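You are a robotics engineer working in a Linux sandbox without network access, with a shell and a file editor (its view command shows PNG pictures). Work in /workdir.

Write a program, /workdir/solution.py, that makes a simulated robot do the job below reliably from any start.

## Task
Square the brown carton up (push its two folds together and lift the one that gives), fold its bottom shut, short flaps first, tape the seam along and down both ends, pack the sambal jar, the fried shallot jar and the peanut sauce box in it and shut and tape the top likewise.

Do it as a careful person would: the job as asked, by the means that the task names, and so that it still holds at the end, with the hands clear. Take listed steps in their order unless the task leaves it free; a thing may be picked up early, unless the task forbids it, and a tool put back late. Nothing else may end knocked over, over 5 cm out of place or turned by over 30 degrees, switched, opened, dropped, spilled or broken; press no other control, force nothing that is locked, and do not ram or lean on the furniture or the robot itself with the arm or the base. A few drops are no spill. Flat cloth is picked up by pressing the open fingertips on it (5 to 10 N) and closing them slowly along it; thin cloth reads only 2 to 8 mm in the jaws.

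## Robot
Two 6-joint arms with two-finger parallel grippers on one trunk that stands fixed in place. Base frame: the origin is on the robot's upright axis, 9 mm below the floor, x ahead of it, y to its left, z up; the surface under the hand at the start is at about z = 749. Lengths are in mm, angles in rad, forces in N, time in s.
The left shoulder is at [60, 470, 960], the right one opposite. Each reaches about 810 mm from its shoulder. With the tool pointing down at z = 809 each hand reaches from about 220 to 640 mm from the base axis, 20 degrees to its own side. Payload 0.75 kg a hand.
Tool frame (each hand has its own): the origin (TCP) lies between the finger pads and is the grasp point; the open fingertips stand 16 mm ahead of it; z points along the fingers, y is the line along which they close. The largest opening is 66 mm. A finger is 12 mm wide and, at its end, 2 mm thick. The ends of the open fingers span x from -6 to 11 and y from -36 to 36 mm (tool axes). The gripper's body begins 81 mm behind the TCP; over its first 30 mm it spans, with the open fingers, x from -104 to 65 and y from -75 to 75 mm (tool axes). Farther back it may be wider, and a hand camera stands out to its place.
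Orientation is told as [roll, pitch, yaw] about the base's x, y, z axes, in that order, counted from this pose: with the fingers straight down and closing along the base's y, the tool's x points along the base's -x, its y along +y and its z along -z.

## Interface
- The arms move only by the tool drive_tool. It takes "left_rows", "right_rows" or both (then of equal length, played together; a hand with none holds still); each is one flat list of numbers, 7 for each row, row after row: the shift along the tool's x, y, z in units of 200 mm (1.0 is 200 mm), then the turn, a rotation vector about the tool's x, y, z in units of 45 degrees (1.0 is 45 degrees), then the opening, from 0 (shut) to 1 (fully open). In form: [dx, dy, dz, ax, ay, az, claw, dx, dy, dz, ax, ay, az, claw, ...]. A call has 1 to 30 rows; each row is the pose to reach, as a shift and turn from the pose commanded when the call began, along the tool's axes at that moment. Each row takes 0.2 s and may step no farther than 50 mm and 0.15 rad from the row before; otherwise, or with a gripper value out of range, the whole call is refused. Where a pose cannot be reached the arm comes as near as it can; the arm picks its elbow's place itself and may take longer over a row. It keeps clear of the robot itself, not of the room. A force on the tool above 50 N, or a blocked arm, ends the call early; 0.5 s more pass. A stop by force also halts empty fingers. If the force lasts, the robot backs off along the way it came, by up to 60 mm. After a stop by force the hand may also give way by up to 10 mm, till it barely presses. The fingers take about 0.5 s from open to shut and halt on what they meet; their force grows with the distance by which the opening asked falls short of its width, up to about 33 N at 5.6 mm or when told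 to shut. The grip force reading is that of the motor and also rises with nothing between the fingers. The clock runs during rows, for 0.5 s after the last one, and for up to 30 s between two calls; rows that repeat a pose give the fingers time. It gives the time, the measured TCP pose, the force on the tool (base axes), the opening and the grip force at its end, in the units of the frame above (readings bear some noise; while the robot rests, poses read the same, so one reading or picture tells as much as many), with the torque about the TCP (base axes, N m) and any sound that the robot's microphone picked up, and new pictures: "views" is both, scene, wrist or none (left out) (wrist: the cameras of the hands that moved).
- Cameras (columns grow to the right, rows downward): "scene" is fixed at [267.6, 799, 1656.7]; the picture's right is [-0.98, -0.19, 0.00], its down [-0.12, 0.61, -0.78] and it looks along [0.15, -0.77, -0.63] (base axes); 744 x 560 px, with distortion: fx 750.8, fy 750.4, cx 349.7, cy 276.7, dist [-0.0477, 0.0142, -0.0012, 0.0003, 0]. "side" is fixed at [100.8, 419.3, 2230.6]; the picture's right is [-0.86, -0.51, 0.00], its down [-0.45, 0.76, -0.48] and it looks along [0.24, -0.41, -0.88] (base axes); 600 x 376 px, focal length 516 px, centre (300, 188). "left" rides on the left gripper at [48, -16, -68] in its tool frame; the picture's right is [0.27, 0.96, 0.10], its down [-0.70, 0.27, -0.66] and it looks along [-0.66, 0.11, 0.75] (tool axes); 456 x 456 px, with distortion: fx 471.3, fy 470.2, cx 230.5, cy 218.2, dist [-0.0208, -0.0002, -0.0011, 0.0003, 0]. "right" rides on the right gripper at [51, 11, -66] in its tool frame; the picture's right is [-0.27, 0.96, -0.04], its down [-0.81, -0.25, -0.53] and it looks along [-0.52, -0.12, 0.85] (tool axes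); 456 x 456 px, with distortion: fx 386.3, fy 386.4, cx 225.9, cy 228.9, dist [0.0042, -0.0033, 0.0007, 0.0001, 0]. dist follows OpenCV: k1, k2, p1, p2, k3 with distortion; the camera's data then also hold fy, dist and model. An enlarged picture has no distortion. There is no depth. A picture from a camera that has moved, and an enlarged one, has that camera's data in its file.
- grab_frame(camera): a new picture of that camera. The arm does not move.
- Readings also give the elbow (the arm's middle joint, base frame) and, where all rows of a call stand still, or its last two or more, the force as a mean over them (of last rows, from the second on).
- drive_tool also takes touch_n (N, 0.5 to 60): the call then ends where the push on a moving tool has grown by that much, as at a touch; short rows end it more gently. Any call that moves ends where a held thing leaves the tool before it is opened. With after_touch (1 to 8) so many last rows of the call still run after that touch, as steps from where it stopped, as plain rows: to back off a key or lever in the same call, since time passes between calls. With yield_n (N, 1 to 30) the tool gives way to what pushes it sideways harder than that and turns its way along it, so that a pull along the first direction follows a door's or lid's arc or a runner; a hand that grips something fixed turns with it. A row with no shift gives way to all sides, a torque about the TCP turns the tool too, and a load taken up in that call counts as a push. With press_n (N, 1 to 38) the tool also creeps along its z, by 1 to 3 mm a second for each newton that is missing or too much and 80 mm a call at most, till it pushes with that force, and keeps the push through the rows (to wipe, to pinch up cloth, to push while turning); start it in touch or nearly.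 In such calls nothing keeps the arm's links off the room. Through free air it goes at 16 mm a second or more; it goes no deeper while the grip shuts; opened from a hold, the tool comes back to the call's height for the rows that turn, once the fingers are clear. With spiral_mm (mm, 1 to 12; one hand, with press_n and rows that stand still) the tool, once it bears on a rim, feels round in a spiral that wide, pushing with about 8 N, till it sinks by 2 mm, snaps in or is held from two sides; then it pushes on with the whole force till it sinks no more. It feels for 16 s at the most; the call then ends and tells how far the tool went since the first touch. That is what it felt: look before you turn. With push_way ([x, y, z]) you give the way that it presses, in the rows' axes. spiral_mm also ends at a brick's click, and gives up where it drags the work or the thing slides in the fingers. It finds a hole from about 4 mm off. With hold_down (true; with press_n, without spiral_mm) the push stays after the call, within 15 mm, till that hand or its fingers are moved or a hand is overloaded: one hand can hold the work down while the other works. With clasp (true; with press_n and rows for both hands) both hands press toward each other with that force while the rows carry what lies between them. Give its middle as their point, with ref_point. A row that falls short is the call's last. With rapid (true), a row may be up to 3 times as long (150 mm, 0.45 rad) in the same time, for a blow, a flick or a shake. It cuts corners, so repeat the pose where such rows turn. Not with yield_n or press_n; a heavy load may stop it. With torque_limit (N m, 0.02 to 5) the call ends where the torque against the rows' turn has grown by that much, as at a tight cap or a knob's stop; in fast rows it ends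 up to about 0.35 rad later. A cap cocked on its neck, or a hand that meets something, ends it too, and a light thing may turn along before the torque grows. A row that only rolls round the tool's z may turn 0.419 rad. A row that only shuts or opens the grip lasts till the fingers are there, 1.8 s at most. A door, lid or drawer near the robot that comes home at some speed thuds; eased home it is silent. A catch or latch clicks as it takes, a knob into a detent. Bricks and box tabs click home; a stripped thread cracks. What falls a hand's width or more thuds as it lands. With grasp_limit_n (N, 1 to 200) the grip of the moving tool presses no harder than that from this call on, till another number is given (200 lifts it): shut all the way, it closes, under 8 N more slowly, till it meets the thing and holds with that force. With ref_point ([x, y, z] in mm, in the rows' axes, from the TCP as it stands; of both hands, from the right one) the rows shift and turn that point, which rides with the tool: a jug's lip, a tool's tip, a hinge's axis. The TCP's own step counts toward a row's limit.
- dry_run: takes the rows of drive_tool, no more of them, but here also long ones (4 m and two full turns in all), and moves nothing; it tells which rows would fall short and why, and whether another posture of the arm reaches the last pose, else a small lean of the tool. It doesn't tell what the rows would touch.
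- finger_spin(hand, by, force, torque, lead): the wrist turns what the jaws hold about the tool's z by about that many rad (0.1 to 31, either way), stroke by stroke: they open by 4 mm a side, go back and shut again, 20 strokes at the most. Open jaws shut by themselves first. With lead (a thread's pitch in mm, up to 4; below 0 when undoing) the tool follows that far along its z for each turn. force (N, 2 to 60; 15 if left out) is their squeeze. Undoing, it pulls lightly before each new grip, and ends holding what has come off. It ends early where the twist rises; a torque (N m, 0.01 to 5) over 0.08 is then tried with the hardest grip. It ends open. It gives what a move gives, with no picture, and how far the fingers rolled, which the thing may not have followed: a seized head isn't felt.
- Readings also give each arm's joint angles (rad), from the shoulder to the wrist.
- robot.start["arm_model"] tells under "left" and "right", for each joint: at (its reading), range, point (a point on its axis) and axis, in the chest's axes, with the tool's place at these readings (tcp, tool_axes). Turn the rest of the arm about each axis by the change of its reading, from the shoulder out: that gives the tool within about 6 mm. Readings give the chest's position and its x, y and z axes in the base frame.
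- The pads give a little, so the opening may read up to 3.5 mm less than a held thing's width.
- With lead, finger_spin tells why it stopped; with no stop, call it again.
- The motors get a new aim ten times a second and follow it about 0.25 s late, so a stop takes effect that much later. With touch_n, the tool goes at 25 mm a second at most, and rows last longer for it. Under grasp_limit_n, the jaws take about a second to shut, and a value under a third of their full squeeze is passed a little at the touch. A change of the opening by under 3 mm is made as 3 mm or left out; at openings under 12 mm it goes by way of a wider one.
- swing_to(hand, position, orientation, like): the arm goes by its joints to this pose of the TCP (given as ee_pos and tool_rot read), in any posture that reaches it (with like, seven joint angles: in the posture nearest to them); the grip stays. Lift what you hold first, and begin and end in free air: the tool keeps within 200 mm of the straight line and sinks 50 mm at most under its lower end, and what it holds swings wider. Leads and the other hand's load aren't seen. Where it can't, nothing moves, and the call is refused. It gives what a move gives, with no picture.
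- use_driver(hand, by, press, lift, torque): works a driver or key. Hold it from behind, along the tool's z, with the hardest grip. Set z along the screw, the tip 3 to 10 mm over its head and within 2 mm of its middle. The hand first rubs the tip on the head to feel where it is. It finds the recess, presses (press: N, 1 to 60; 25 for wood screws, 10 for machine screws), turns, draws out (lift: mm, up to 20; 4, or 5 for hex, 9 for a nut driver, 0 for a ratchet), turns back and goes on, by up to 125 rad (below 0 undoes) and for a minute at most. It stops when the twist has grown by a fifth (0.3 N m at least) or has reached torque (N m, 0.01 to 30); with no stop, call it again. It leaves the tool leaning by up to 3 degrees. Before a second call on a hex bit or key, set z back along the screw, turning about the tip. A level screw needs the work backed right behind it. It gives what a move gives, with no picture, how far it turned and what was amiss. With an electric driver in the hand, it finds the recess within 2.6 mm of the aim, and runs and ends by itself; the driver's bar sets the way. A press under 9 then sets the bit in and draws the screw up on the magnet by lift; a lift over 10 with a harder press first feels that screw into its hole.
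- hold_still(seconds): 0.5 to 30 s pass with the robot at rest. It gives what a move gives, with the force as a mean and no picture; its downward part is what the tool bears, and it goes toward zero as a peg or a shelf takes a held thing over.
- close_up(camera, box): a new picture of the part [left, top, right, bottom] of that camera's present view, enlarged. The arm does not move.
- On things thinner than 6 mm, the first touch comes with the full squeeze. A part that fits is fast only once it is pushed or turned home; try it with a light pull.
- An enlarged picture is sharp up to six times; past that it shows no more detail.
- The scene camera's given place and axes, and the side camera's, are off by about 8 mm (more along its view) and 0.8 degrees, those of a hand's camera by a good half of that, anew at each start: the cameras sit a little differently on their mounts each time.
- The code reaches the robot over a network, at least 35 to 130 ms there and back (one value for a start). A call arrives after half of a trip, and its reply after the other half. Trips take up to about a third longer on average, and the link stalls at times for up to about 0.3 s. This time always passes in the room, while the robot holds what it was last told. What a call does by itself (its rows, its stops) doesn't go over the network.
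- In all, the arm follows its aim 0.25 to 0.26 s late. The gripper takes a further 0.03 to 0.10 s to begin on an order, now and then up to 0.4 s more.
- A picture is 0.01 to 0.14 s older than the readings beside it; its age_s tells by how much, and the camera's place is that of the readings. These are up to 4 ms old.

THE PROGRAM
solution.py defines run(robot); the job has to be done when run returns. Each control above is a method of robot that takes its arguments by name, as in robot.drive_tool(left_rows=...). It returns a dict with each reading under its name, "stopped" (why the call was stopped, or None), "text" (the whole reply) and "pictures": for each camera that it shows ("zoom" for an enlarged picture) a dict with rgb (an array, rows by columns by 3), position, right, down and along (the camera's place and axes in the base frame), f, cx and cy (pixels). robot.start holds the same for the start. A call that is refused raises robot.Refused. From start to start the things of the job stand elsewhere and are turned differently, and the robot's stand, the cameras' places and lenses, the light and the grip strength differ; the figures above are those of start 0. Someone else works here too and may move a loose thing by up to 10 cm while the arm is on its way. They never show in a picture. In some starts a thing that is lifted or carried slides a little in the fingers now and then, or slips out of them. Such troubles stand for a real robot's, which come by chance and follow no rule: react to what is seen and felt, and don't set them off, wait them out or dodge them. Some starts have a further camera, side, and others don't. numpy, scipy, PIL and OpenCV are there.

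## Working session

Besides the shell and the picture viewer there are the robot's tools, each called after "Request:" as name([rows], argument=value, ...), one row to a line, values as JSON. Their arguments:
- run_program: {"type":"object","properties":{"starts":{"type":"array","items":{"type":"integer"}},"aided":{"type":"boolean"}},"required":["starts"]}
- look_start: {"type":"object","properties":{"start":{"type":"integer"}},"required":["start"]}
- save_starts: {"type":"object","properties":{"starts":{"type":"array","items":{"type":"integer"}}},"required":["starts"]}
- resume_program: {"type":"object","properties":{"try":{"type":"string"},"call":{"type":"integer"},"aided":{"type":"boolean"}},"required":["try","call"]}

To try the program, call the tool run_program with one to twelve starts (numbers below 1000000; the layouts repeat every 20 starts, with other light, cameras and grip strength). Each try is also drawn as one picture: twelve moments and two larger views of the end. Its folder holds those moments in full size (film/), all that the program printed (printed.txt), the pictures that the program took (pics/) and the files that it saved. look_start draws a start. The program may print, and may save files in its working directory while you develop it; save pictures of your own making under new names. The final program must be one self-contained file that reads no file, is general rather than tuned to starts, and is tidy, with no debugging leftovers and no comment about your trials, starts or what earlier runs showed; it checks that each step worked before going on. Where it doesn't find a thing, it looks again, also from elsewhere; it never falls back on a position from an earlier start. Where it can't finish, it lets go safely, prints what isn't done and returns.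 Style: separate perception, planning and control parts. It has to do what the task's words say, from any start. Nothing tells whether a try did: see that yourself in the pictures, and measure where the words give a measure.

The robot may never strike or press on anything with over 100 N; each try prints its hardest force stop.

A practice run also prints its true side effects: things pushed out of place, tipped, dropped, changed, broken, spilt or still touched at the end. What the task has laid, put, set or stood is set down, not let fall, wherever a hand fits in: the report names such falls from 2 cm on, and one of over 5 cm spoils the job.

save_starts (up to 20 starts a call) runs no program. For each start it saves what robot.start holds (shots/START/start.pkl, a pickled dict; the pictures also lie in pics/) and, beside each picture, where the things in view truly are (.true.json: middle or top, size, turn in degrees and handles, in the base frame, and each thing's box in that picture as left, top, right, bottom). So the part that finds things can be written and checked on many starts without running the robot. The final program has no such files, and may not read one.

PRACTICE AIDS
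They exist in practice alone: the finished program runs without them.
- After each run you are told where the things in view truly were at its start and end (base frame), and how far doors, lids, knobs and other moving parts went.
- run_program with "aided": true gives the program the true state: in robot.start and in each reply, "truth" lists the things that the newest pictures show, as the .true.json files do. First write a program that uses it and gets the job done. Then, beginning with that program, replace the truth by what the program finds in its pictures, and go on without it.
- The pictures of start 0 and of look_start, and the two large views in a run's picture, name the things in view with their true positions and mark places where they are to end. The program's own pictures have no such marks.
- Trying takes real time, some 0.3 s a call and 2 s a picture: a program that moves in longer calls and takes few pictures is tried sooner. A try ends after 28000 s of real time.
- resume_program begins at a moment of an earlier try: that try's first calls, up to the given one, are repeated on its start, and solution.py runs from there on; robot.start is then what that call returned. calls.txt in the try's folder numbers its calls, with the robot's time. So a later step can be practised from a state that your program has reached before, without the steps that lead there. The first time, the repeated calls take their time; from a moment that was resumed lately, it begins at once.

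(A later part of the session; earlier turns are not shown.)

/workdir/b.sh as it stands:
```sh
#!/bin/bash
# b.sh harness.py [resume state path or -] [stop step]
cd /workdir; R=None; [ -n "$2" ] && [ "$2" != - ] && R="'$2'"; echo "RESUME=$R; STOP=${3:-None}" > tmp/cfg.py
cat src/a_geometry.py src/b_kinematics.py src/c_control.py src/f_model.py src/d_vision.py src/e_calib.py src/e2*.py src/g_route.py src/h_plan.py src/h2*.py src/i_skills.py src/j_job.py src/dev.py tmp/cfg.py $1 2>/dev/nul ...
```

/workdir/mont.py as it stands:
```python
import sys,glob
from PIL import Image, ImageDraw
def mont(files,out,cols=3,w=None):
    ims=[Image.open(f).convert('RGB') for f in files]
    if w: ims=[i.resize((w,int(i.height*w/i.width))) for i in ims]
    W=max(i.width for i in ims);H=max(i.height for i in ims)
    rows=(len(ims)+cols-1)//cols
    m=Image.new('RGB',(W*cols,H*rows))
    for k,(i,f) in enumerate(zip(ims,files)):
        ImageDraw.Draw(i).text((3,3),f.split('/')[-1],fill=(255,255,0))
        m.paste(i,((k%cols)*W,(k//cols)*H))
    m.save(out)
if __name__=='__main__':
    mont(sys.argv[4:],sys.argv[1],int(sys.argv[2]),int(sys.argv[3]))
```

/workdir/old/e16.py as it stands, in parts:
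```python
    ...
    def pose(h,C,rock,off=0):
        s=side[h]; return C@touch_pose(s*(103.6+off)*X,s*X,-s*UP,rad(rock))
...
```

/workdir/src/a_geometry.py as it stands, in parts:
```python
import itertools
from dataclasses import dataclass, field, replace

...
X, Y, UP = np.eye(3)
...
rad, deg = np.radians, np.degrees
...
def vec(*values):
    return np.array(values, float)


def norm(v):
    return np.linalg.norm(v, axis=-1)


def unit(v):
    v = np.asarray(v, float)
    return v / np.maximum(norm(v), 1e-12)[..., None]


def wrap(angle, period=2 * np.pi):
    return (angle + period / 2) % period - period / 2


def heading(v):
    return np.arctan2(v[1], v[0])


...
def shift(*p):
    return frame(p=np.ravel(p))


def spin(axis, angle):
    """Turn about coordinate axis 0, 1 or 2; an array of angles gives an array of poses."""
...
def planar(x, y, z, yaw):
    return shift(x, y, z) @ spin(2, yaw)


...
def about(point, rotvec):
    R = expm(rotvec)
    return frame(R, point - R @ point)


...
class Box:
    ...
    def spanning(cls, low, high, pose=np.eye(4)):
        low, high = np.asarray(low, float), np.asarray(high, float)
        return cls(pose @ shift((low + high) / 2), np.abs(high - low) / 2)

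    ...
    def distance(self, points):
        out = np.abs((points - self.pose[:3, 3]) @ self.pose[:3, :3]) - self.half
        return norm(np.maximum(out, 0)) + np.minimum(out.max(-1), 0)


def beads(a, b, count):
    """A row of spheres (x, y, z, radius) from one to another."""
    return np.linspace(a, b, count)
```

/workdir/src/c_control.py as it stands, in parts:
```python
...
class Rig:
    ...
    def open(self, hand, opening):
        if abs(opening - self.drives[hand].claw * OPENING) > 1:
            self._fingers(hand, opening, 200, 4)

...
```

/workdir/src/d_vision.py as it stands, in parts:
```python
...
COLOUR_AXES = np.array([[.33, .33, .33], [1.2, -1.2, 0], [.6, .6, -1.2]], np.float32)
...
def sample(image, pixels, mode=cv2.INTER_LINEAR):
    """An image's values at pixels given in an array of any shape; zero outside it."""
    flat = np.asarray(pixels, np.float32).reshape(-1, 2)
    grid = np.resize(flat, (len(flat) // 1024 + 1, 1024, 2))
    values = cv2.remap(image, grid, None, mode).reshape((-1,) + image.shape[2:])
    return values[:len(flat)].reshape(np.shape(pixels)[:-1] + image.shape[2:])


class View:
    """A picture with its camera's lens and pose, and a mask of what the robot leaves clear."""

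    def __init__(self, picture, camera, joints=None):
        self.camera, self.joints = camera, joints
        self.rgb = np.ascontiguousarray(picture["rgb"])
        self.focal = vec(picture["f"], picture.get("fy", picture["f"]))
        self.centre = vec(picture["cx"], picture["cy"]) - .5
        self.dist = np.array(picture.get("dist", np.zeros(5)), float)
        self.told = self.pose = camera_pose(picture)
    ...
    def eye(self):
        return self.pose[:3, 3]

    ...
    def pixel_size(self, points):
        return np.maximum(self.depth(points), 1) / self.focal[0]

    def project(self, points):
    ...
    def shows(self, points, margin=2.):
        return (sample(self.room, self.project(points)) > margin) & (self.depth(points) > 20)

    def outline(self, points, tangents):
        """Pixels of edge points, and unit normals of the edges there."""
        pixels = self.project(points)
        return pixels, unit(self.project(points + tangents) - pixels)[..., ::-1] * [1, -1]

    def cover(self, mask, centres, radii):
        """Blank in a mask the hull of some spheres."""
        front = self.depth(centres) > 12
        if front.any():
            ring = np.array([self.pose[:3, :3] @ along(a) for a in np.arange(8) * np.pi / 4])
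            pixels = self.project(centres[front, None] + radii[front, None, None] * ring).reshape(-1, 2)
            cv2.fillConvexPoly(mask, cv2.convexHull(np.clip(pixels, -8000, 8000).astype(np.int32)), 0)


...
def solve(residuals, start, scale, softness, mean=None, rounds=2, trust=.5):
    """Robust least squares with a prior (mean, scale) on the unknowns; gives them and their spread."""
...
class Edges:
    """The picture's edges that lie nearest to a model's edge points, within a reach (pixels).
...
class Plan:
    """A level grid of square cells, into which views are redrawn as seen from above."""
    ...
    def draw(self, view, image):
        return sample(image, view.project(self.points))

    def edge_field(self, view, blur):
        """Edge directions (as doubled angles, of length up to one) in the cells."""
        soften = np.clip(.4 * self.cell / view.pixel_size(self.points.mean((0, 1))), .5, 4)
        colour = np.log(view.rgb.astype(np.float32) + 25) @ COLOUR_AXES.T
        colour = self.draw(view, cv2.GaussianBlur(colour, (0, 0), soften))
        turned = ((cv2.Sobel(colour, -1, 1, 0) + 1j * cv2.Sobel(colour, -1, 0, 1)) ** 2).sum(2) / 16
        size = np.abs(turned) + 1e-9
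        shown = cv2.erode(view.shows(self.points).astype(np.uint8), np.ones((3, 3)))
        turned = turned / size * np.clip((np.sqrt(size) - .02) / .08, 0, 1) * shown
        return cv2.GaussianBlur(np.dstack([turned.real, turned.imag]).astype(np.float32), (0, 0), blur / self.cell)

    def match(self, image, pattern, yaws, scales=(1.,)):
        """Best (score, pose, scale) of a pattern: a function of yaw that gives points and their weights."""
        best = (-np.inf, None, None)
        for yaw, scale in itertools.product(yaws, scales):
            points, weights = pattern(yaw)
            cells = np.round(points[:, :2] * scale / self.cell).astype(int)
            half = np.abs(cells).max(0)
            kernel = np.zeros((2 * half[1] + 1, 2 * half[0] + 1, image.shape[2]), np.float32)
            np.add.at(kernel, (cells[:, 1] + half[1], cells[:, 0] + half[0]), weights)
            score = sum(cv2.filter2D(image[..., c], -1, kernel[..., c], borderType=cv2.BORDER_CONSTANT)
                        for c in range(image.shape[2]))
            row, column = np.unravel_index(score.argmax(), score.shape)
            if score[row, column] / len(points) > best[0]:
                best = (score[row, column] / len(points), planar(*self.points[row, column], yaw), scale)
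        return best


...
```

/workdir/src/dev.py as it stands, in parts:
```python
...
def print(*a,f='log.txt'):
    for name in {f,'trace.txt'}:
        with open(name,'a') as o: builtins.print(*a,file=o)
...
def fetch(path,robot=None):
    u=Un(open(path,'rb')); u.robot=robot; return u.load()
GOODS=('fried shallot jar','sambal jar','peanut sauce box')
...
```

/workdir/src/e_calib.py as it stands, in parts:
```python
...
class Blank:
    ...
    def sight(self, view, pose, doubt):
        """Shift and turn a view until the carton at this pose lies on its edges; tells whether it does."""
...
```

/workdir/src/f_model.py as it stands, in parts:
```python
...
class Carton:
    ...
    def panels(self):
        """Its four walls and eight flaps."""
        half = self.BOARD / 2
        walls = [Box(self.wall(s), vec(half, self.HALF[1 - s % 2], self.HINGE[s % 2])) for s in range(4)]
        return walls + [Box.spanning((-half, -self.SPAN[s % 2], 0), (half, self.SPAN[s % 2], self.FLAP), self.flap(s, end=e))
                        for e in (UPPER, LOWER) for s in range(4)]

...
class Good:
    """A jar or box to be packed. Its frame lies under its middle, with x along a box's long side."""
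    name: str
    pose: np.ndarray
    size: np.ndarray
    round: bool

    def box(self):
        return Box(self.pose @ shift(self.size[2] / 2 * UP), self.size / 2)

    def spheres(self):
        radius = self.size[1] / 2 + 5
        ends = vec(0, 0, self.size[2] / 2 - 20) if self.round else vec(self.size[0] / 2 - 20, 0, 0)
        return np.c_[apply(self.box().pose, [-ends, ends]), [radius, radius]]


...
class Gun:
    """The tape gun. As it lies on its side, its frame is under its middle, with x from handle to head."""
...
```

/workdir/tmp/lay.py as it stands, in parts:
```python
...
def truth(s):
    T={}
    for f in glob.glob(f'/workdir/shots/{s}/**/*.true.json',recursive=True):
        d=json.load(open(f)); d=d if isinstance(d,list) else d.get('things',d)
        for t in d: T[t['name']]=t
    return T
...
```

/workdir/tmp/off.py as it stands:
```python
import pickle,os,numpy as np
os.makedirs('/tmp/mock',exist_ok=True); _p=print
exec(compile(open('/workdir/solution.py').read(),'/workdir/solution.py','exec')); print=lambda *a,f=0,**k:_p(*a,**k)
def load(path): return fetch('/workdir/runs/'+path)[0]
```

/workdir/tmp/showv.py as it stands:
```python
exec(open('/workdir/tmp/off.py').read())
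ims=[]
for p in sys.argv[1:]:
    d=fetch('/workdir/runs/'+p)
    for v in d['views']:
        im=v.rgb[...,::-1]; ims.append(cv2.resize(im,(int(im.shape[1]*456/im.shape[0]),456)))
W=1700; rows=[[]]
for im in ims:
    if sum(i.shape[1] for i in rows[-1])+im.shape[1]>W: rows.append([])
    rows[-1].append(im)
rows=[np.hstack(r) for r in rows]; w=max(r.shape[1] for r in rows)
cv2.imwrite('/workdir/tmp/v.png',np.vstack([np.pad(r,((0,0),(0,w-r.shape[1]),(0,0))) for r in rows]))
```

View /workdir/tmp/v.png

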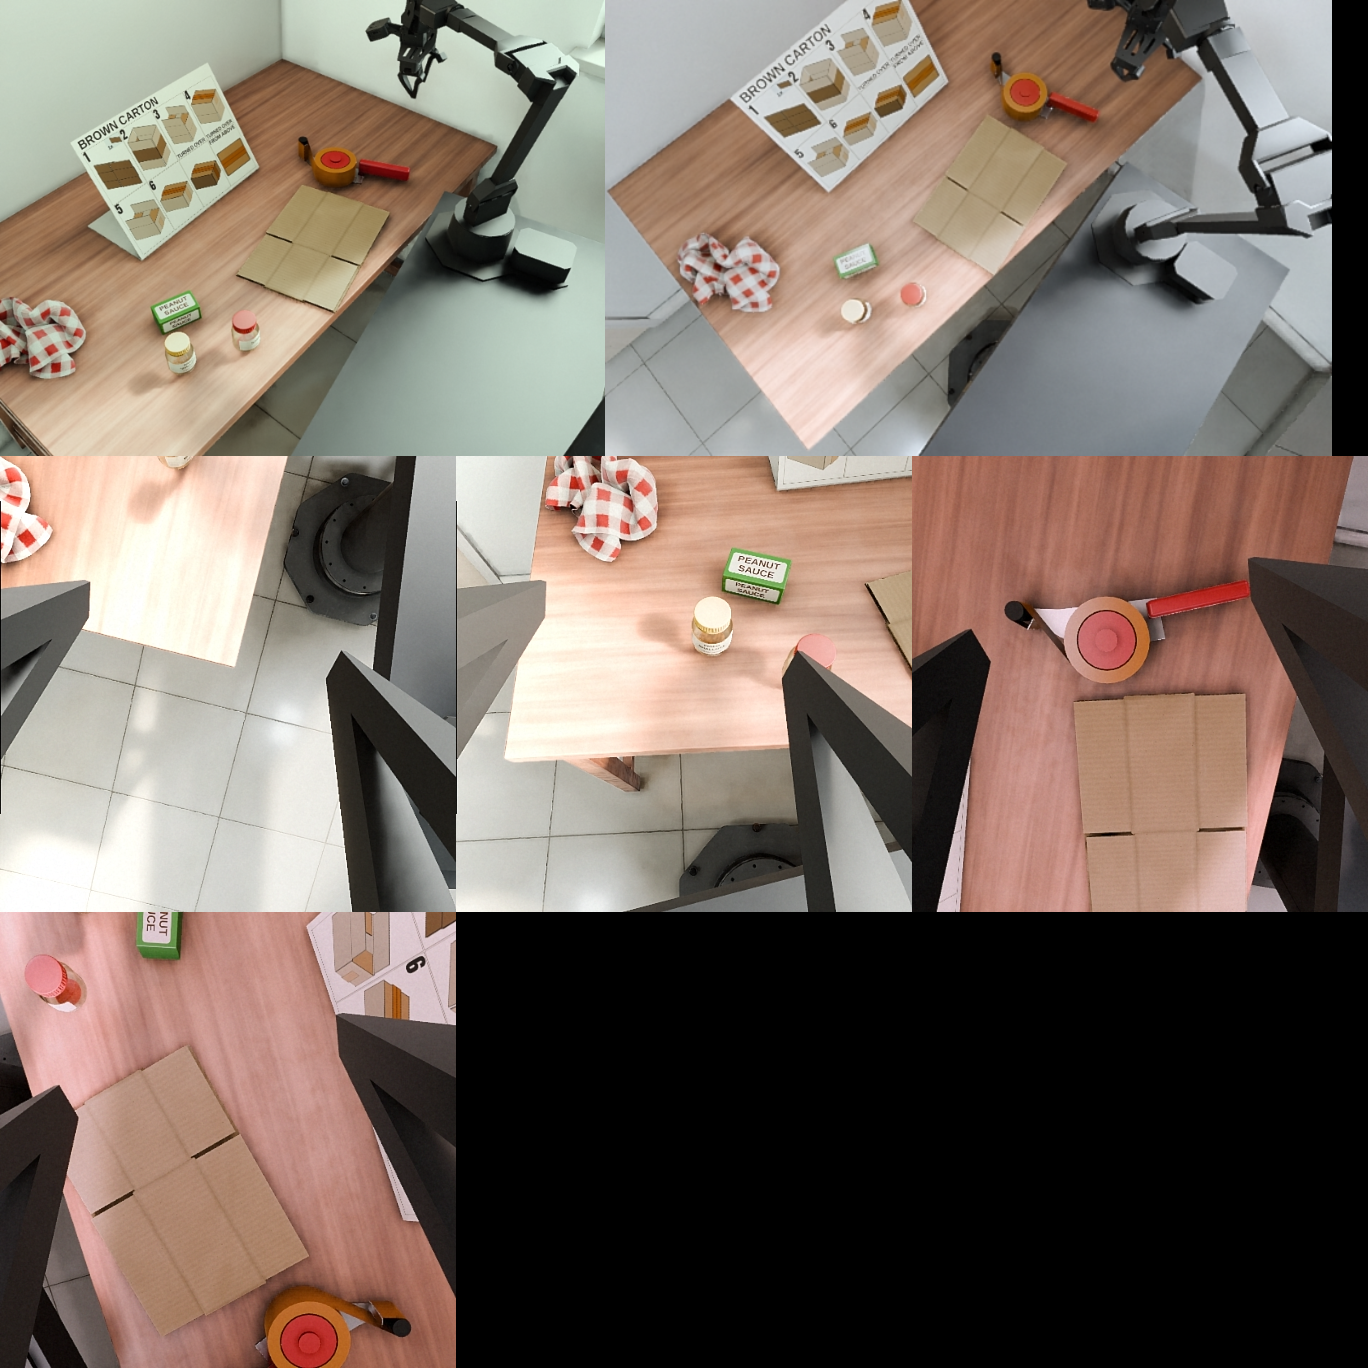

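```bash
cd /workdir && ls shots/0/pics; python3 mont.py tmp/m.png 5 380 $(for i in $(seq 0 19); do ls shots/$i/pics/*side.png; done)
```

```text
000_left.json
000_left.png
000_left.true.json
000_right.json
000_right.png
000_right.true.json
000_scene.json
000_scene.png
000_scene.true.json
000_side.json
000_side.png
000_side.true.json
```

View /workdir/tmp/m.png

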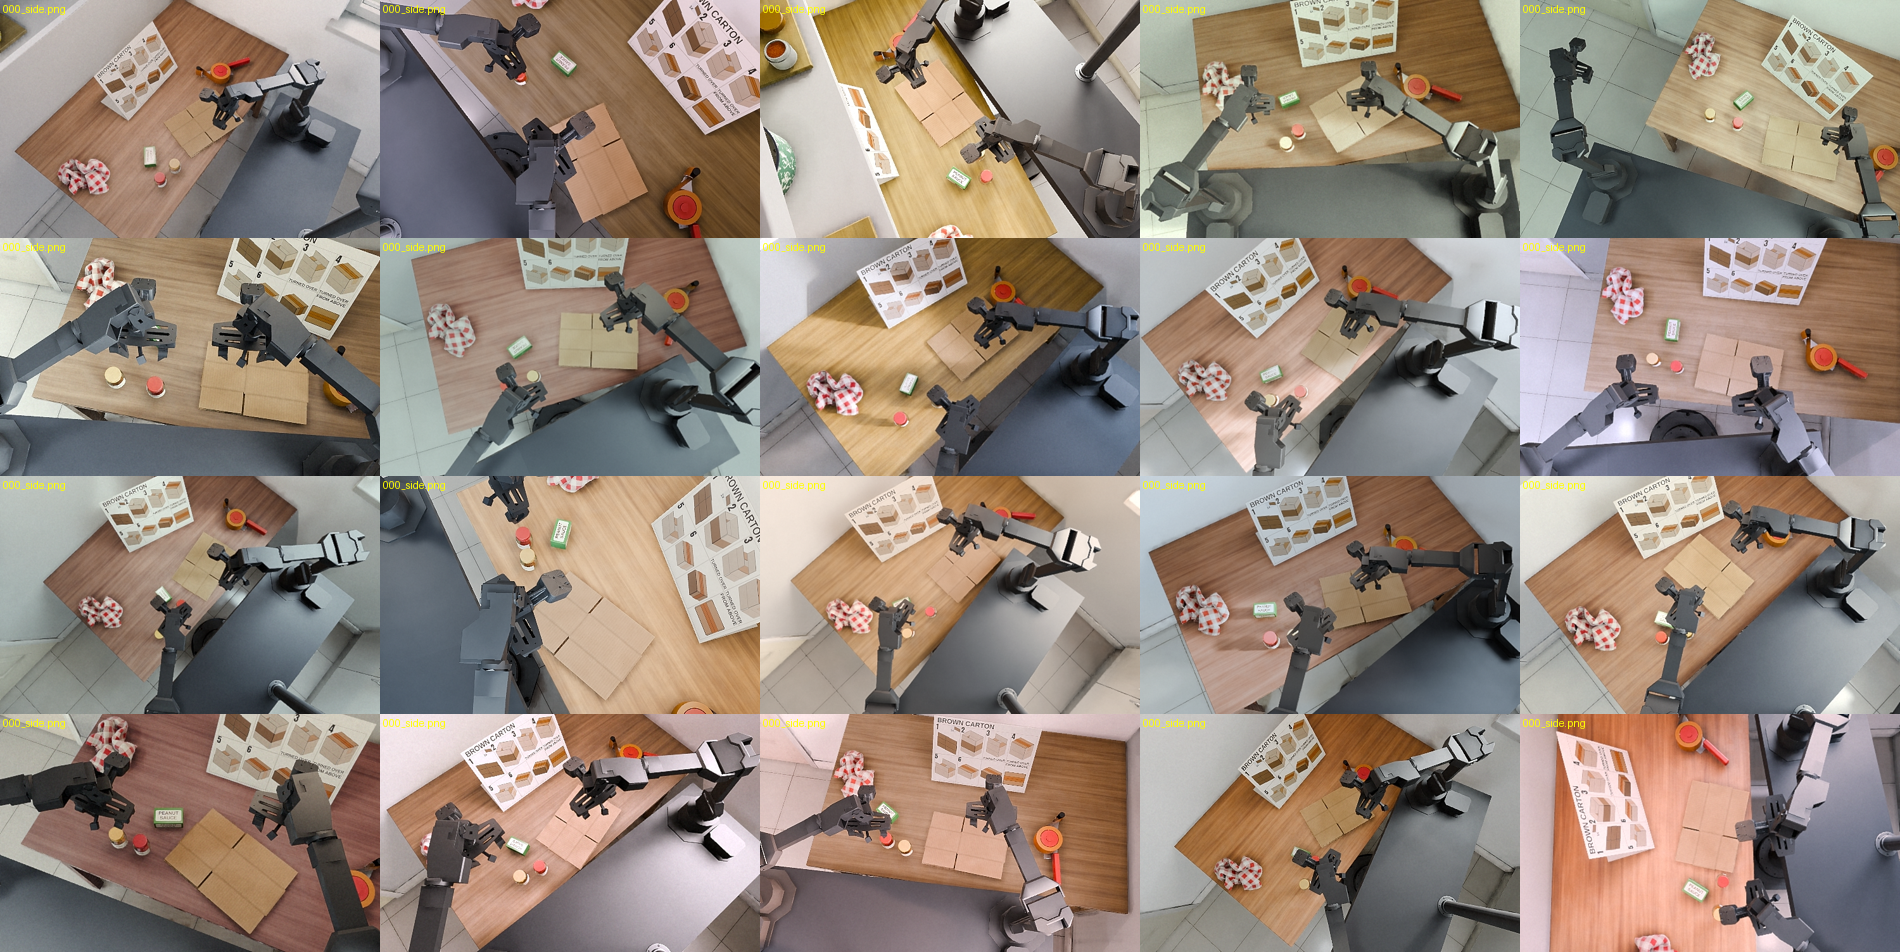

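```bash
cd /workdir/runs && python3 ../tmp/showv.py 054_start0/see*good.pkl 054_start8/see*good.pkl 054_start3/see*gun.pkl 051_start11/see266_gun.pkl 054_start9/see*good.pkl; cd ..; python3 -c "
import cv2; im=cv2.imread('tmp/v.png'); cv2.imwrite('tmp/v.png',cv2.resize(im,None,fx=.8,fy=.8,interpolation=cv2.INTER_AREA))"; cd tmp; python3 -c "
from lay import truth
for k in range(20):
    t=truth(k); print(k,[t[n]['size'] for n in ('sambal jar','fried shallot jar','peanut sauce box','red tape gun') if n in t])"
```

```text
0 [[56.0, 56.0, 72.0], [56.0, 56.0, 72.0], [91.0, 53.0, 38.0]]
1 [[50.0, 50.0, 72.0], [50.0, 50.0, 72.0], [80.0, 47.0, 40.0]]
2 [[52.0, 52.0, 74.0], [52.0, 52.0, 74.0], [86.0, 51.0, 38.0], [307.0, 125.0, 58.0]]
3 [[54.0, 54.0, 74.0], [54.0, 54.0, 74.0], [79.0, 46.0, 40.0], [307.0, 125.0, 58.0]]
4 [[53.0, 53.0, 74.0], [53.0, 53.0, 74.0], [87.0, 51.0, 39.0], [307.0, 125.0, 58.0]]
5 [[57.0, 57.0, 70.0], [57.0, 57.0, 70.0], [79.0, 46.0, 42.0]]
6 [[51.0, 51.0, 74.0], [51.0, 51.0, 74.0], [92.0, 54.0, 39.0], [307.0, 125.0, 58.0]]
7 [[55.0, 55.0, 70.0], [55.0, 55.0, 70.0], [82.0, 48.0, 38.0], [307.0, 125.0, 58.0]]
8 [[54.0, 54.0, 73.0], [54.0, 54.0, 73.0], [87.0, 51.0, 39.0], [307.0, 125.0, 58.0]]
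9 [[51.0, 51.0, 77.0], [51.0, 51.0, 77.0], [90.0, 53.0, 37.0]]
10 [[55.0, 55.0, 74.0], [55.0, 55.0, 74.0], [84.0, 49.0, 37.0]]
11 [[53.0, 53.0, 74.0], [53.0, 53.0, 74.0], [84.0, 50.0, 41.0]]
12 [[53.0, 53.0, 73.0], [53.0, 53.0, 73.0], [87.0, 51.0, 41.0]]
13 [[58.0, 58.0, 77.0], [58.0, 58.0, 77.0], [86.0, 50.0, 43.0], [307.0, 125.0, 58.0]]
14 [[52.0, 52.0, 73.0], [52.0, 52.0, 73.0], [89.0, 52.0, 42.0], [307.0, 125.0, 58.0]]
15 [[50.0, 50.0, 74.0], [50.0, 50.0, 74.0], [92.0, 54.0, 38.0], [307.0, 125.0, 58.0]]
16 [[54.0, 54.0, 77.0], [54.0, 54.0, 77.0], [84.0, 49.0, 42.0]]
17 [[56.0, 56.0, 75.0], [56.0, 56.0, 75.0], [84.0, 50.0, 42.0], [307.0, 125.0, 58.0]]
18 [[53.0, 53.0, 78.0], [53.0, 53.0, 78.0], [85.0, 50.0, 43.0]]
19 [[50.0, 50.0, 80.0], [50.0, 50.0, 80.0], [91.0, 53.0, 39.0]]
```

View /workdir/tmp/v.png

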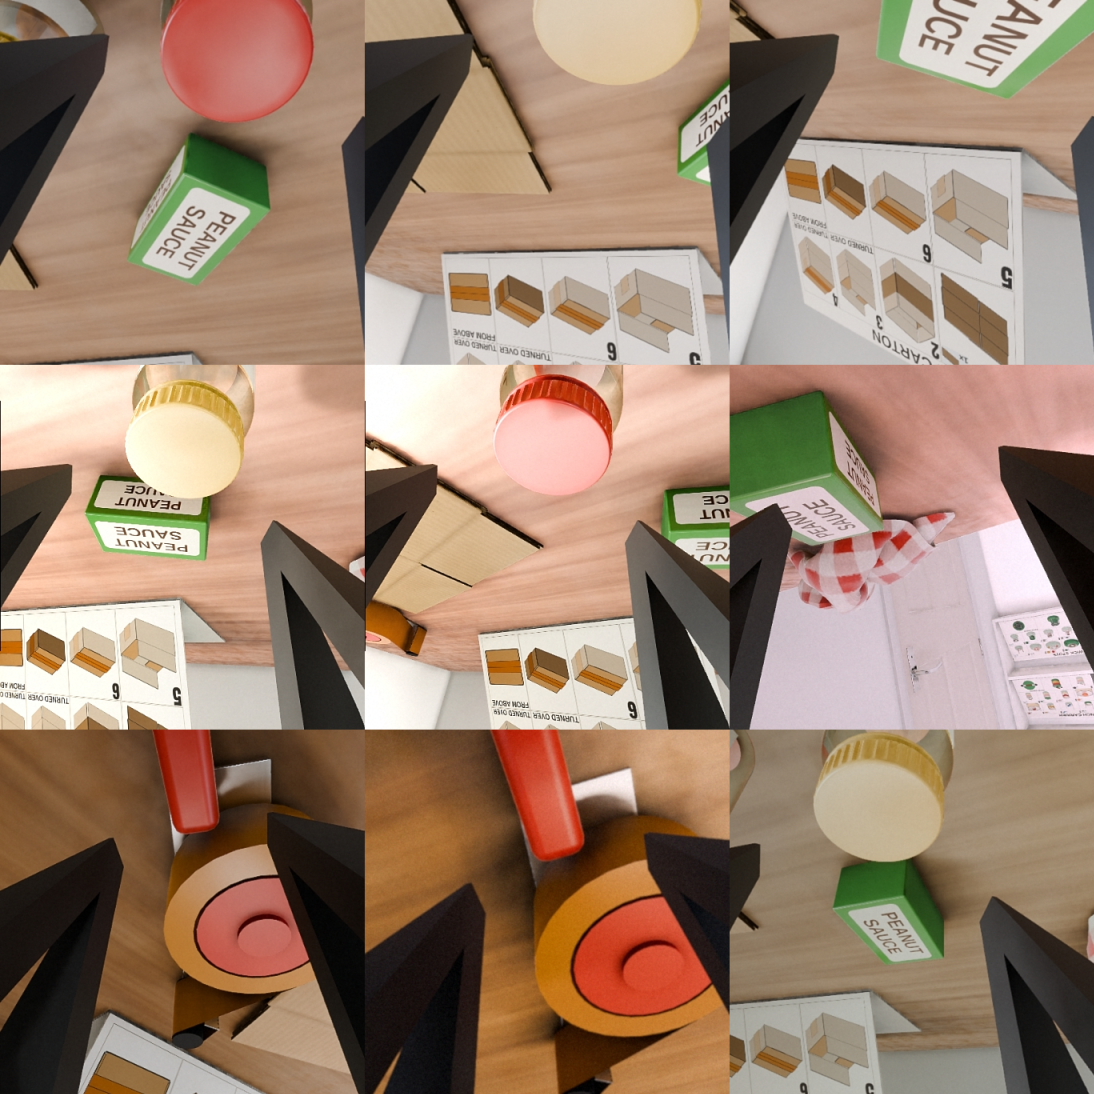

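```bash
cd /workdir && python3 - <<'E'
p='src/a_geometry.py'; s=open(p).read()
s=s.replace("import itertools\n","import functools\nimport itertools\n")
s=s.replace('''        return norm(np.maximum(out, 0)) + np.minimum(out.max(-1), 0)
''','''        return norm(np.maximum(out, 0)) + np.minimum(out.max(-1), 0)

    def hides(self, points, eye):
        start = (points - self.pose[:3, 3]) @ self.pose[:3, :3]
        way = (eye - points) @ self.pose[:3, :3] + 1e-9
        a, b = (-self.half - start) / way, (self.half - start) / way
        return np.maximum(np.minimum(a, b).max(-1), 0) < np.minimum(np.maximum(a, b).min(-1), 1)
''')
open(p,'w').write(s)
p='src/d_vision.py'; s=open(p).read()
s=s.replace('''class View:
''','''def edge_directions(colour, shown, blur):
    """Directions across an image's edges, as vectors of the doubled angle with a length of up to one."""
    turned = ((cv2.Sobel(colour, -1, 1, 0) + 1j * cv2.Sobel(colour, -1, 0, 1)) ** 2).sum(2) / 16
    size = np.abs(turned) + 1e-9
    turned = turned / size * np.clip((np.sqrt(size) - .02) / .08, 0, 1) * cv2.erode(shown.astype(np.uint8), np.ones((3, 3)))
    return cv2.GaussianBlur(np.dstack([turned.real, turned.imag]).astype(np.float32), (0, 0), blur)


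class View:
''')
s=s.replace('''    def cover(self, mask''','''    def tones(self, soften):
        """The picture in logarithmic brightness and tints, in which light and shade differ little."""
        return cv2.GaussianBlur(np.log(self.rgb.astype(np.float32) + 25) @ COLOUR_AXES.T, (0, 0), soften)

    def cover(self, mask''')
i=s.index('        """Edge directions (as doubled'); j=s.index("    def match(")
s=s[:i]+'''        soften = np.clip(.4 * self.cell / view.pixel_size(self.points.mean((0, 1))), .5, 4)
        return edge_directions(self.draw(view, view.tones(soften)), view.shows(self.points), blur / self.cell)

'''+s[j:]
open(p,'w').write(s)
E
cat > src/e2_wire.py <<'E'

# ======================================================================================
# Perception: finding things by their edges
# ======================================================================================

def placed(pose, edges):
    """Edges are rows of a point, a tangent and the outward normals of the two faces that meet there."""
    edges = edges @ pose[:3, :3].T
    edges[:, 0] += pose[:3, 3]
    return edges


@functools.cache
def cube_edges(counts):
    axes, rows = np.eye(3), []
    for i, a, b in itertools.product(range(3), (-1, 1), (-1, 1)):
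        first, second = a * axes[i - 1], b * axes[i - 2]
        rows += [[first + second + t * axes[i], axes[i], first, second] for t in np.linspace(-1, 1, 2 * counts[i] + 1)[1::2]]
    return np.array(rows)


def box_edges(box, counts):
    edges = cube_edges(tuple(counts)).copy()
    edges[:, 0] *= box.half
    return placed(box.pose, edges)


def ring_edges(pose, centre, radius, count, top=True):
    """The rim of an upright cylinder's top, or else of its foot."""
    out = spin(2, np.arange(count) * 2 * np.pi / count)[:, :3, 0]
    return placed(pose, np.stack([centre + radius * out, np.cross(UP, out), out, 0 * out + UP if top else out], 1))


class Wire:
    """Points on a thing's edges."""

    def __init__(self, thing):
        pose, self.solids = thing.pose, []
        if isinstance(thing, Carton):
            self.solids = thing.panels()
            parts = [box_edges(panel, (panel.half / 7).astype(int)) for panel in self.solids]
        elif isinstance(thing, Gun):
            self.solids = [Box(pose @ shift(Gun.ROLL + 29 * UP), vec(45, 45, 24))]
            parts = [ring_edges(pose, Gun.ROLL + 54 * UP, Gun.ROLL_RADIUS, 36),
                     ring_edges(pose, Gun.ROLL + 55 * UP, 37, 28),
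                     ring_edges(pose, Gun.ROLLER + 26 * UP, Gun.ROLLER_RADIUS, 10),
                     box_edges(Box.spanning((-153, -28.5, 13), (-22, -7, 44), pose), (14, 2, 0))]
        elif thing.round:
            lid, height = thing.LID * thing.size[0] / 2, thing.size[2]
            parts = [ring_edges(pose, height * UP, lid, 32), ring_edges(pose, (height - 12) * UP, lid, 20, top=False)]
        else:
            parts = [box_edges(thing.box(), (10, 6, 4))]
        edges = np.concatenate(parts)
        self.points, self.tangents, self.faces = edges[:, 0], edges[:, 1], edges[:, 2:]

    def seen(self, view, others=()):
        """Which points neither the thing itself nor some other boxes hide."""
        seen = (np.einsum("nfk,nk->nf", self.faces, unit(view.eye - self.points)) > .1).any(1)
        for box in (*self.solids, *others):
            seen &= ~box.hides(self.points + .4 * self.faces.sum(1), view.eye)
        return seen


def moved(thing, x, y, yaw):
    return replace(thing, pose=shift(x, y, 0) @ about(thing.pose[:3, 3], yaw * UP) @ thing.pose)


class Sight:
    """Some views of a place, in which things are looked for. Boxes round other things may be given."""

    def __init__(self, views, place, others=()):
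        self.views, self.others, self.fields = views, others, {}
        self.pixels = [norm(view.eye - place) / view.focal[0] for view in views]

    def _field(self, index, cell):
        if (index, cell) not in self.fields:
            view, scale = self.views[index], min(1, self.pixels[index] / cell)
            tones, room = (cv2.resize(image, None, fx=scale, fy=scale, interpolation=cv2.INTER_AREA)
                           for image in (view.tones(.5), np.float32(view.room > 1)))
            self.fields[index, cell] = edge_directions(tones, room > .99, .9), scale
        return self.fields[index, cell]

    def likeness(self, thing, cell, offsets=np.zeros((1, 3)), every=1):
        """For each offset of a thing, how much of its edges the views have, at a coarseness (mm)."""
        wire, total = Wire(thing), np.zeros(len(offsets))
        for index, view in enumerate(self.views):
            seen = np.flatnonzero(wire.seen(view, self.others))[::every]
            if len(seen):
                x, y = view.outline(wire.points[seen], wire.tangents[seen])[1].T
                directions, scale = self._field(index, cell)
                found = sample(directions, (view.project(wire.points[seen] + offsets[:, None]) + .5) * scale - .5)
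                total += (found * np.c_[x * x - y * y, 2 * x * y]).sum((1, 2))
        return total

    def agreement(self, thing):
        """How many of a thing's edge points the views show, and how well (up to 1) they lie on edges."""
        wire = Wire(thing)
        shown = sum(int((wire.seen(view, self.others) & view.shows(wire.points, 4)).sum()) for view in self.views)
        return shown, self.likeness(thing, 1.2)[0] / max(shown, 10)

    def candidates(self, thing, half, yaws, cell, count):
        """The likeliest places for a thing within some half widths of where it is, turned by one of some angles."""
        grid = Plan(np.zeros(3), half, 1.5 * cell).points
        offsets, every = grid.reshape(-1, 3), 1 + len(Wire(thing).points) // 400
        scores = np.array([self.likeness(moved(thing, 0, 0, yaw), cell, offsets, every) for yaw in yaws])
        best, found = scores.max(0), []
        for _ in range(count):
            k = best.argmax()
            found.append(moved(thing, *offsets[k, :2], yaws[scores[:, k].argmax()]))
            best[norm(offsets - offsets[k]) < 5 * cell] = -np.inf
        return found

    def fit(self, make, doubt, reaches=(6, 4, 2.5, 2)):
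        """The thing, made from unknowns with some doubt about zero, whose edges lie best on those of the views.

        Each view may be off by a little on its own.
        """
        count, scale = len(doubt), np.r_[doubt, [1.5] * 2 * len(self.views)]
        unknowns = 0 * scale

        def shifted(points, v):
            return [points + view.pose[:3, :2] @ step for view, step in zip(self.views, v[count:].reshape(-1, 2))]

        def misses(v):
            each = zip(found, shifted(Wire(make(v[:count])).points, v), self.pixels)
            return np.concatenate([edges.misses(points) * min(1, pixel / .7) for edges, points, pixel in each])

        for reach in reaches:
            wire = Wire(make(unknowns[:count]))
            found = [Edges(view, points, wire.tangents, max(2, round(reach / pixel)), wire.seen(view, self.others))
                     for view, points, pixel in zip(self.views, shifted(wire.points, unknowns), self.pixels)]
            tight = np.r_[doubt, scale[count:] * min(1, (2.5 / reach) ** 3)]
            unknowns, _ = solve(misses, unknowns, tight, reach / 4, mean=0 * scale, rounds=1)
        return make(unknowns[:count])

    def best(self, things):
        return max(things, key=lambda thing: self.likeness(thing, 1.2)[0])


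def fit_good(sight, good, doubt=6.):
    """A good fitted to the views, with some doubt (mm) about its size."""
    def make(v):
        wider = good.size * [1, 1, 0] * v[3] / good.size[1]
        return replace(moved(good, v[0], v[1], 0 if good.round else v[2]), size=good.size + wider + v[4] * UP)
    return sight.fit(make, vec(10, 10, .2, doubt / 2, doubt / 2))


def fit_gun(sight, gun):
    return sight.fit(lambda v: moved(gun, *v), vec(10, 10, .1))
E
sed -i 's/^    round: bool$/    round: bool\n\n    LID = .85                        # of a jar'"'"'s width/' src/f_model.py
./b.sh exp/stub.py; cat > tmp/t2.py <<'E'
exec(open('/workdir/tmp/off.py').read()); import glob
def tgood(d,n):
    t=d['truth'][n]; return Good(n,d['off']@planar(*t['centre'][:2],t['foot_top_z'][0],rad(t['yaw'])*('box' in n)),vec(*t['size']),'jar' in n)
def tgun(d):
    t=d['truth']['red tape gun']; return Gun(d['off']@planar(*t['centre'][:2],t['foot_top_z'][0],rad(t['yaw'])))
def err(a,b,per=2*np.pi): return f"({a.pose[0,3]-b.pose[0,3]:.1f},{a.pose[1,3]-b.pose[1,3]:.1f},{deg(wrap(heading(a.pose[:,0])-heading(b.pose[:,0]),per)):.1f})"
def crop(v,things,size=300,others=()):
    W=[Wire(t) for t in things]; px=v.project(W[0].points); lo,hi=px.min(0),px.max(0); c=(lo+hi)/2; h=(hi-lo).max()*.62; k=size/(2*h)
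    im=cv2.warpAffine(v.rgb[...,::-1].copy(),np.array([[k,0,size/2-k*c[0]],[0,k,size/2-k*c[1]]]),(size,size),flags=cv2.INTER_CUBIC)
    for w,col in zip(W,((255,0,0),(0,255,0))):
        for a in (v.project(w.points[w.seen(v,others)&v.shows(w.points)])-c)*k+size/2: cv2.circle(im,tuple(np.round(a).astype(int)),1,col,-1)
    return im
def sheet(ims,cols,name='/workdir/tmp/v.png'):
    ims=ims+[0*ims[0]]*(-len(ims)%cols); cv2.imwrite(name,np.vstack([np.hstack(ims[i:i+cols]) for i in range(0,len(ims),cols)]))
E
cat > tmp/t1.py <<'E'
exec(open('/workdir/tmp/t2.py').read())
ims=[]
for p in sorted(glob.glob('/workdir/runs/05*/see*survey.pkl')):
    d=fetch(p); o=p.split('/')[3]
    for n in GOODS:
        t=tgood(d,n); S=Sight(d['views'],t.pose[:3,3]); g=fit_good(S,t); a=S.agreement(g); o+=f' | {err(g,t)} {g.size-t.size} {a[0]} {a[1]:.2f}'
    t=tgun(d); S=Sight(d['views'],t.pose[:3,3]); g=fit_gun(S,t); a=S.agreement(g); print(o,'| gun',err(g,t),a[0],round(a[1],2))
    v=max(d['views'][2:],key=lambda v:v.shows(Wire(g).points).sum())
    if len(ims)<3: ims.append(crop(v,[g],450))
for p in sorted(glob.glob('/workdir/runs/05[14]*/see*gun.pkl')):
    d=fetch(p);t=tgun(d); S=Sight(d['views'],t.pose[:3,3]); g=fit_gun(S,t); print(err(g,t),S.agreement(g)); ims.append(crop(d['views'][0],[g],450))
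for p in sorted(glob.glob('/workdir/runs/05[14]*/see*good.pkl')):
    d=fetch(p); t=tgood(d,d['more'][0]); S=Sight(d['views'],t.box().pose[:3,3]); g=fit_good(S,t,1); a=S.agreement(g); print(p.split('/')[3],t.name[:5],err(g,t),g.size-t.size,a[0],round(a[1],2))
    if 'start8' in p: ims.append(crop(d['views'][0],[g],450))
sheet(ims,4)
E
python3 tmp/t1.py
```

```text
051_start11 | (-0.8,-0.7,0.0) [-0.7 -0.7 -0.3] 117 0.72 | (-0.2,-0.2,0.0) [-0.4 -0.4 -0.4] 111 0.86 | (0.1,-0.4,-0.5) [-1.5 -0.9 -1.7] 160 0.90 | gun (-0.3,0.3,0.4) 330 0.86
054_start0 | (-1.0,1.3,0.0) [-1.7 -1.7 -0.2] 142 0.83 | (-1.8,0.8,0.0) [-1.7 -1.7  0.5] 121 0.86 | (-1.7,0.5,-0.2) [-1.1 -0.6 -0.4] 167 0.85 | gun (1.3,1.0,0.1) 436 0.86
054_start12 | (-1.9,-1.6,0.0) [-0.5 -0.5 -1. ] 140 0.77 | (-1.1,-3.0,0.0) [-0.4 -0.4 -1.3] 93 0.88 | (-1.5,-2.2,0.4) [-0.6 -0.4 -1.1] 203 0.85 | gun (0.5,-1.9,0.2) 242 0.87
054_start14 | (-2.0,-0.2,0.0) [-1.1 -1.1 -0.3] 135 0.85 | (-2.9,-0.1,0.0) [-1.  -1.  -0.5] 155 0.88 | (-1.5,0.0,-0.3) [-0.5 -0.3 -1.7] 221 0.85 | gun (1.1,0.2,0.1) 340 0.9
054_start3 | (-0.9,-1.1,0.0) [-0.2 -0.2  0.7] 151 0.78 | (-0.6,-0.3,0.0) [-0.2 -0.2  0.3] 153 0.80 | (0.6,-0.5,0.4) [-0.9 -0.5 -1.1] 166 0.80 | gun (1.0,0.5,0.2) 457 0.87
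054_start8 | (-0.1,-0.5,0.0) [-0.9 -0.9 -0.2] 120 0.79 | (-0.3,1.1,0.0) [-0.2 -0.2  0.8] 137 0.75 | (0.3,0.3,-0.7) [-0.5 -0.3 -0.3] 196 0.84 | gun (-0.1,1.9,-0.5) 400 0.86
054_start9 | (-3.5,-2.4,0.0) [-0.5 -0.5 -0.2] 121 0.78 | (-2.7,-2.5,0.0) [-0.5 -0.5  0.1] 159 0.84 | (-2.4,-1.3,0.5) [-0.7 -0.4 -0.5] 183 0.85 | gun (1.4,-1.3,0.4) 369 0.89
(0.0,0.6,0.2) (51, np.float64(0.8473480291754205))
(0.7,-0.1,-0.2) (58, np.float64(0.8312060697069313))
051_start11 samba (0.0,-0.1,0.0) [-0.3 -0.3 -0.1] 37 0.75
051_start11 fried (-0.5,0.0,0.0) [-0.2 -0.2 -0.1] 37 0.56
051_start11 peanu (-0.1,0.4,0.2) [-0.5 -0.3 -0.1] 23 0.85
054_start0 samba (-0.5,0.8,0.0) [-0.3 -0.3 -0.2] 24 0.79
054_start0 fried (-0.1,0.8,0.0) [-0.2 -0.2 -0.1] 20 0.63
054_start0 peanu (-1.9,2.6,0.4) [-0.1 -0.  -0.1] 15 0.85
054_start12 fried (-1.1,-1.3,0.0) [-0.3 -0.3 -0.1] 38 0.69
054_start12 samba (0.6,-3.4,0.0) [-0.3 -0.3 -0.2] 39 0.72
054_start12 peanu (-0.4,-2.1,0.4) [-0.3 -0.2 -0.1] 23 0.87
054_start12 peanu (-0.8,-1.1,0.5) [-0.7 -0.4 -0.2] 32 0.84
054_start14 samba (-0.9,0.1,0.0) [-0.5 -0.5 -0.2] 37 0.7
054_start3 fried (1.3,-0.2,0.0) [-0.4 -0.4 -0.2] 38 0.55
054_start3 samba (2.0,0.7,0.0) [-0.2 -0.2 -0.1] 38 0.73
054_start3 peanu (2.4,1.4,0.5) [-0.6 -0.3 -0.1] 36 0.88
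054_start8 fried (1.8,-1.4,0.0) [-0.4 -0.4 -0.2] 39 0.37
054_start8 samba (1.2,-1.1,0.0) [-0.3 -0.3 -0.2] 39 0.55
054_start8 peanu (2.0,1.0,-1.2) [ 0.1  0.1 -0.1] 46 0.84
054_start9 fried (-1.7,-2.7,0.0) [-0.1 -0.1 -0.1] 39 0.73
```

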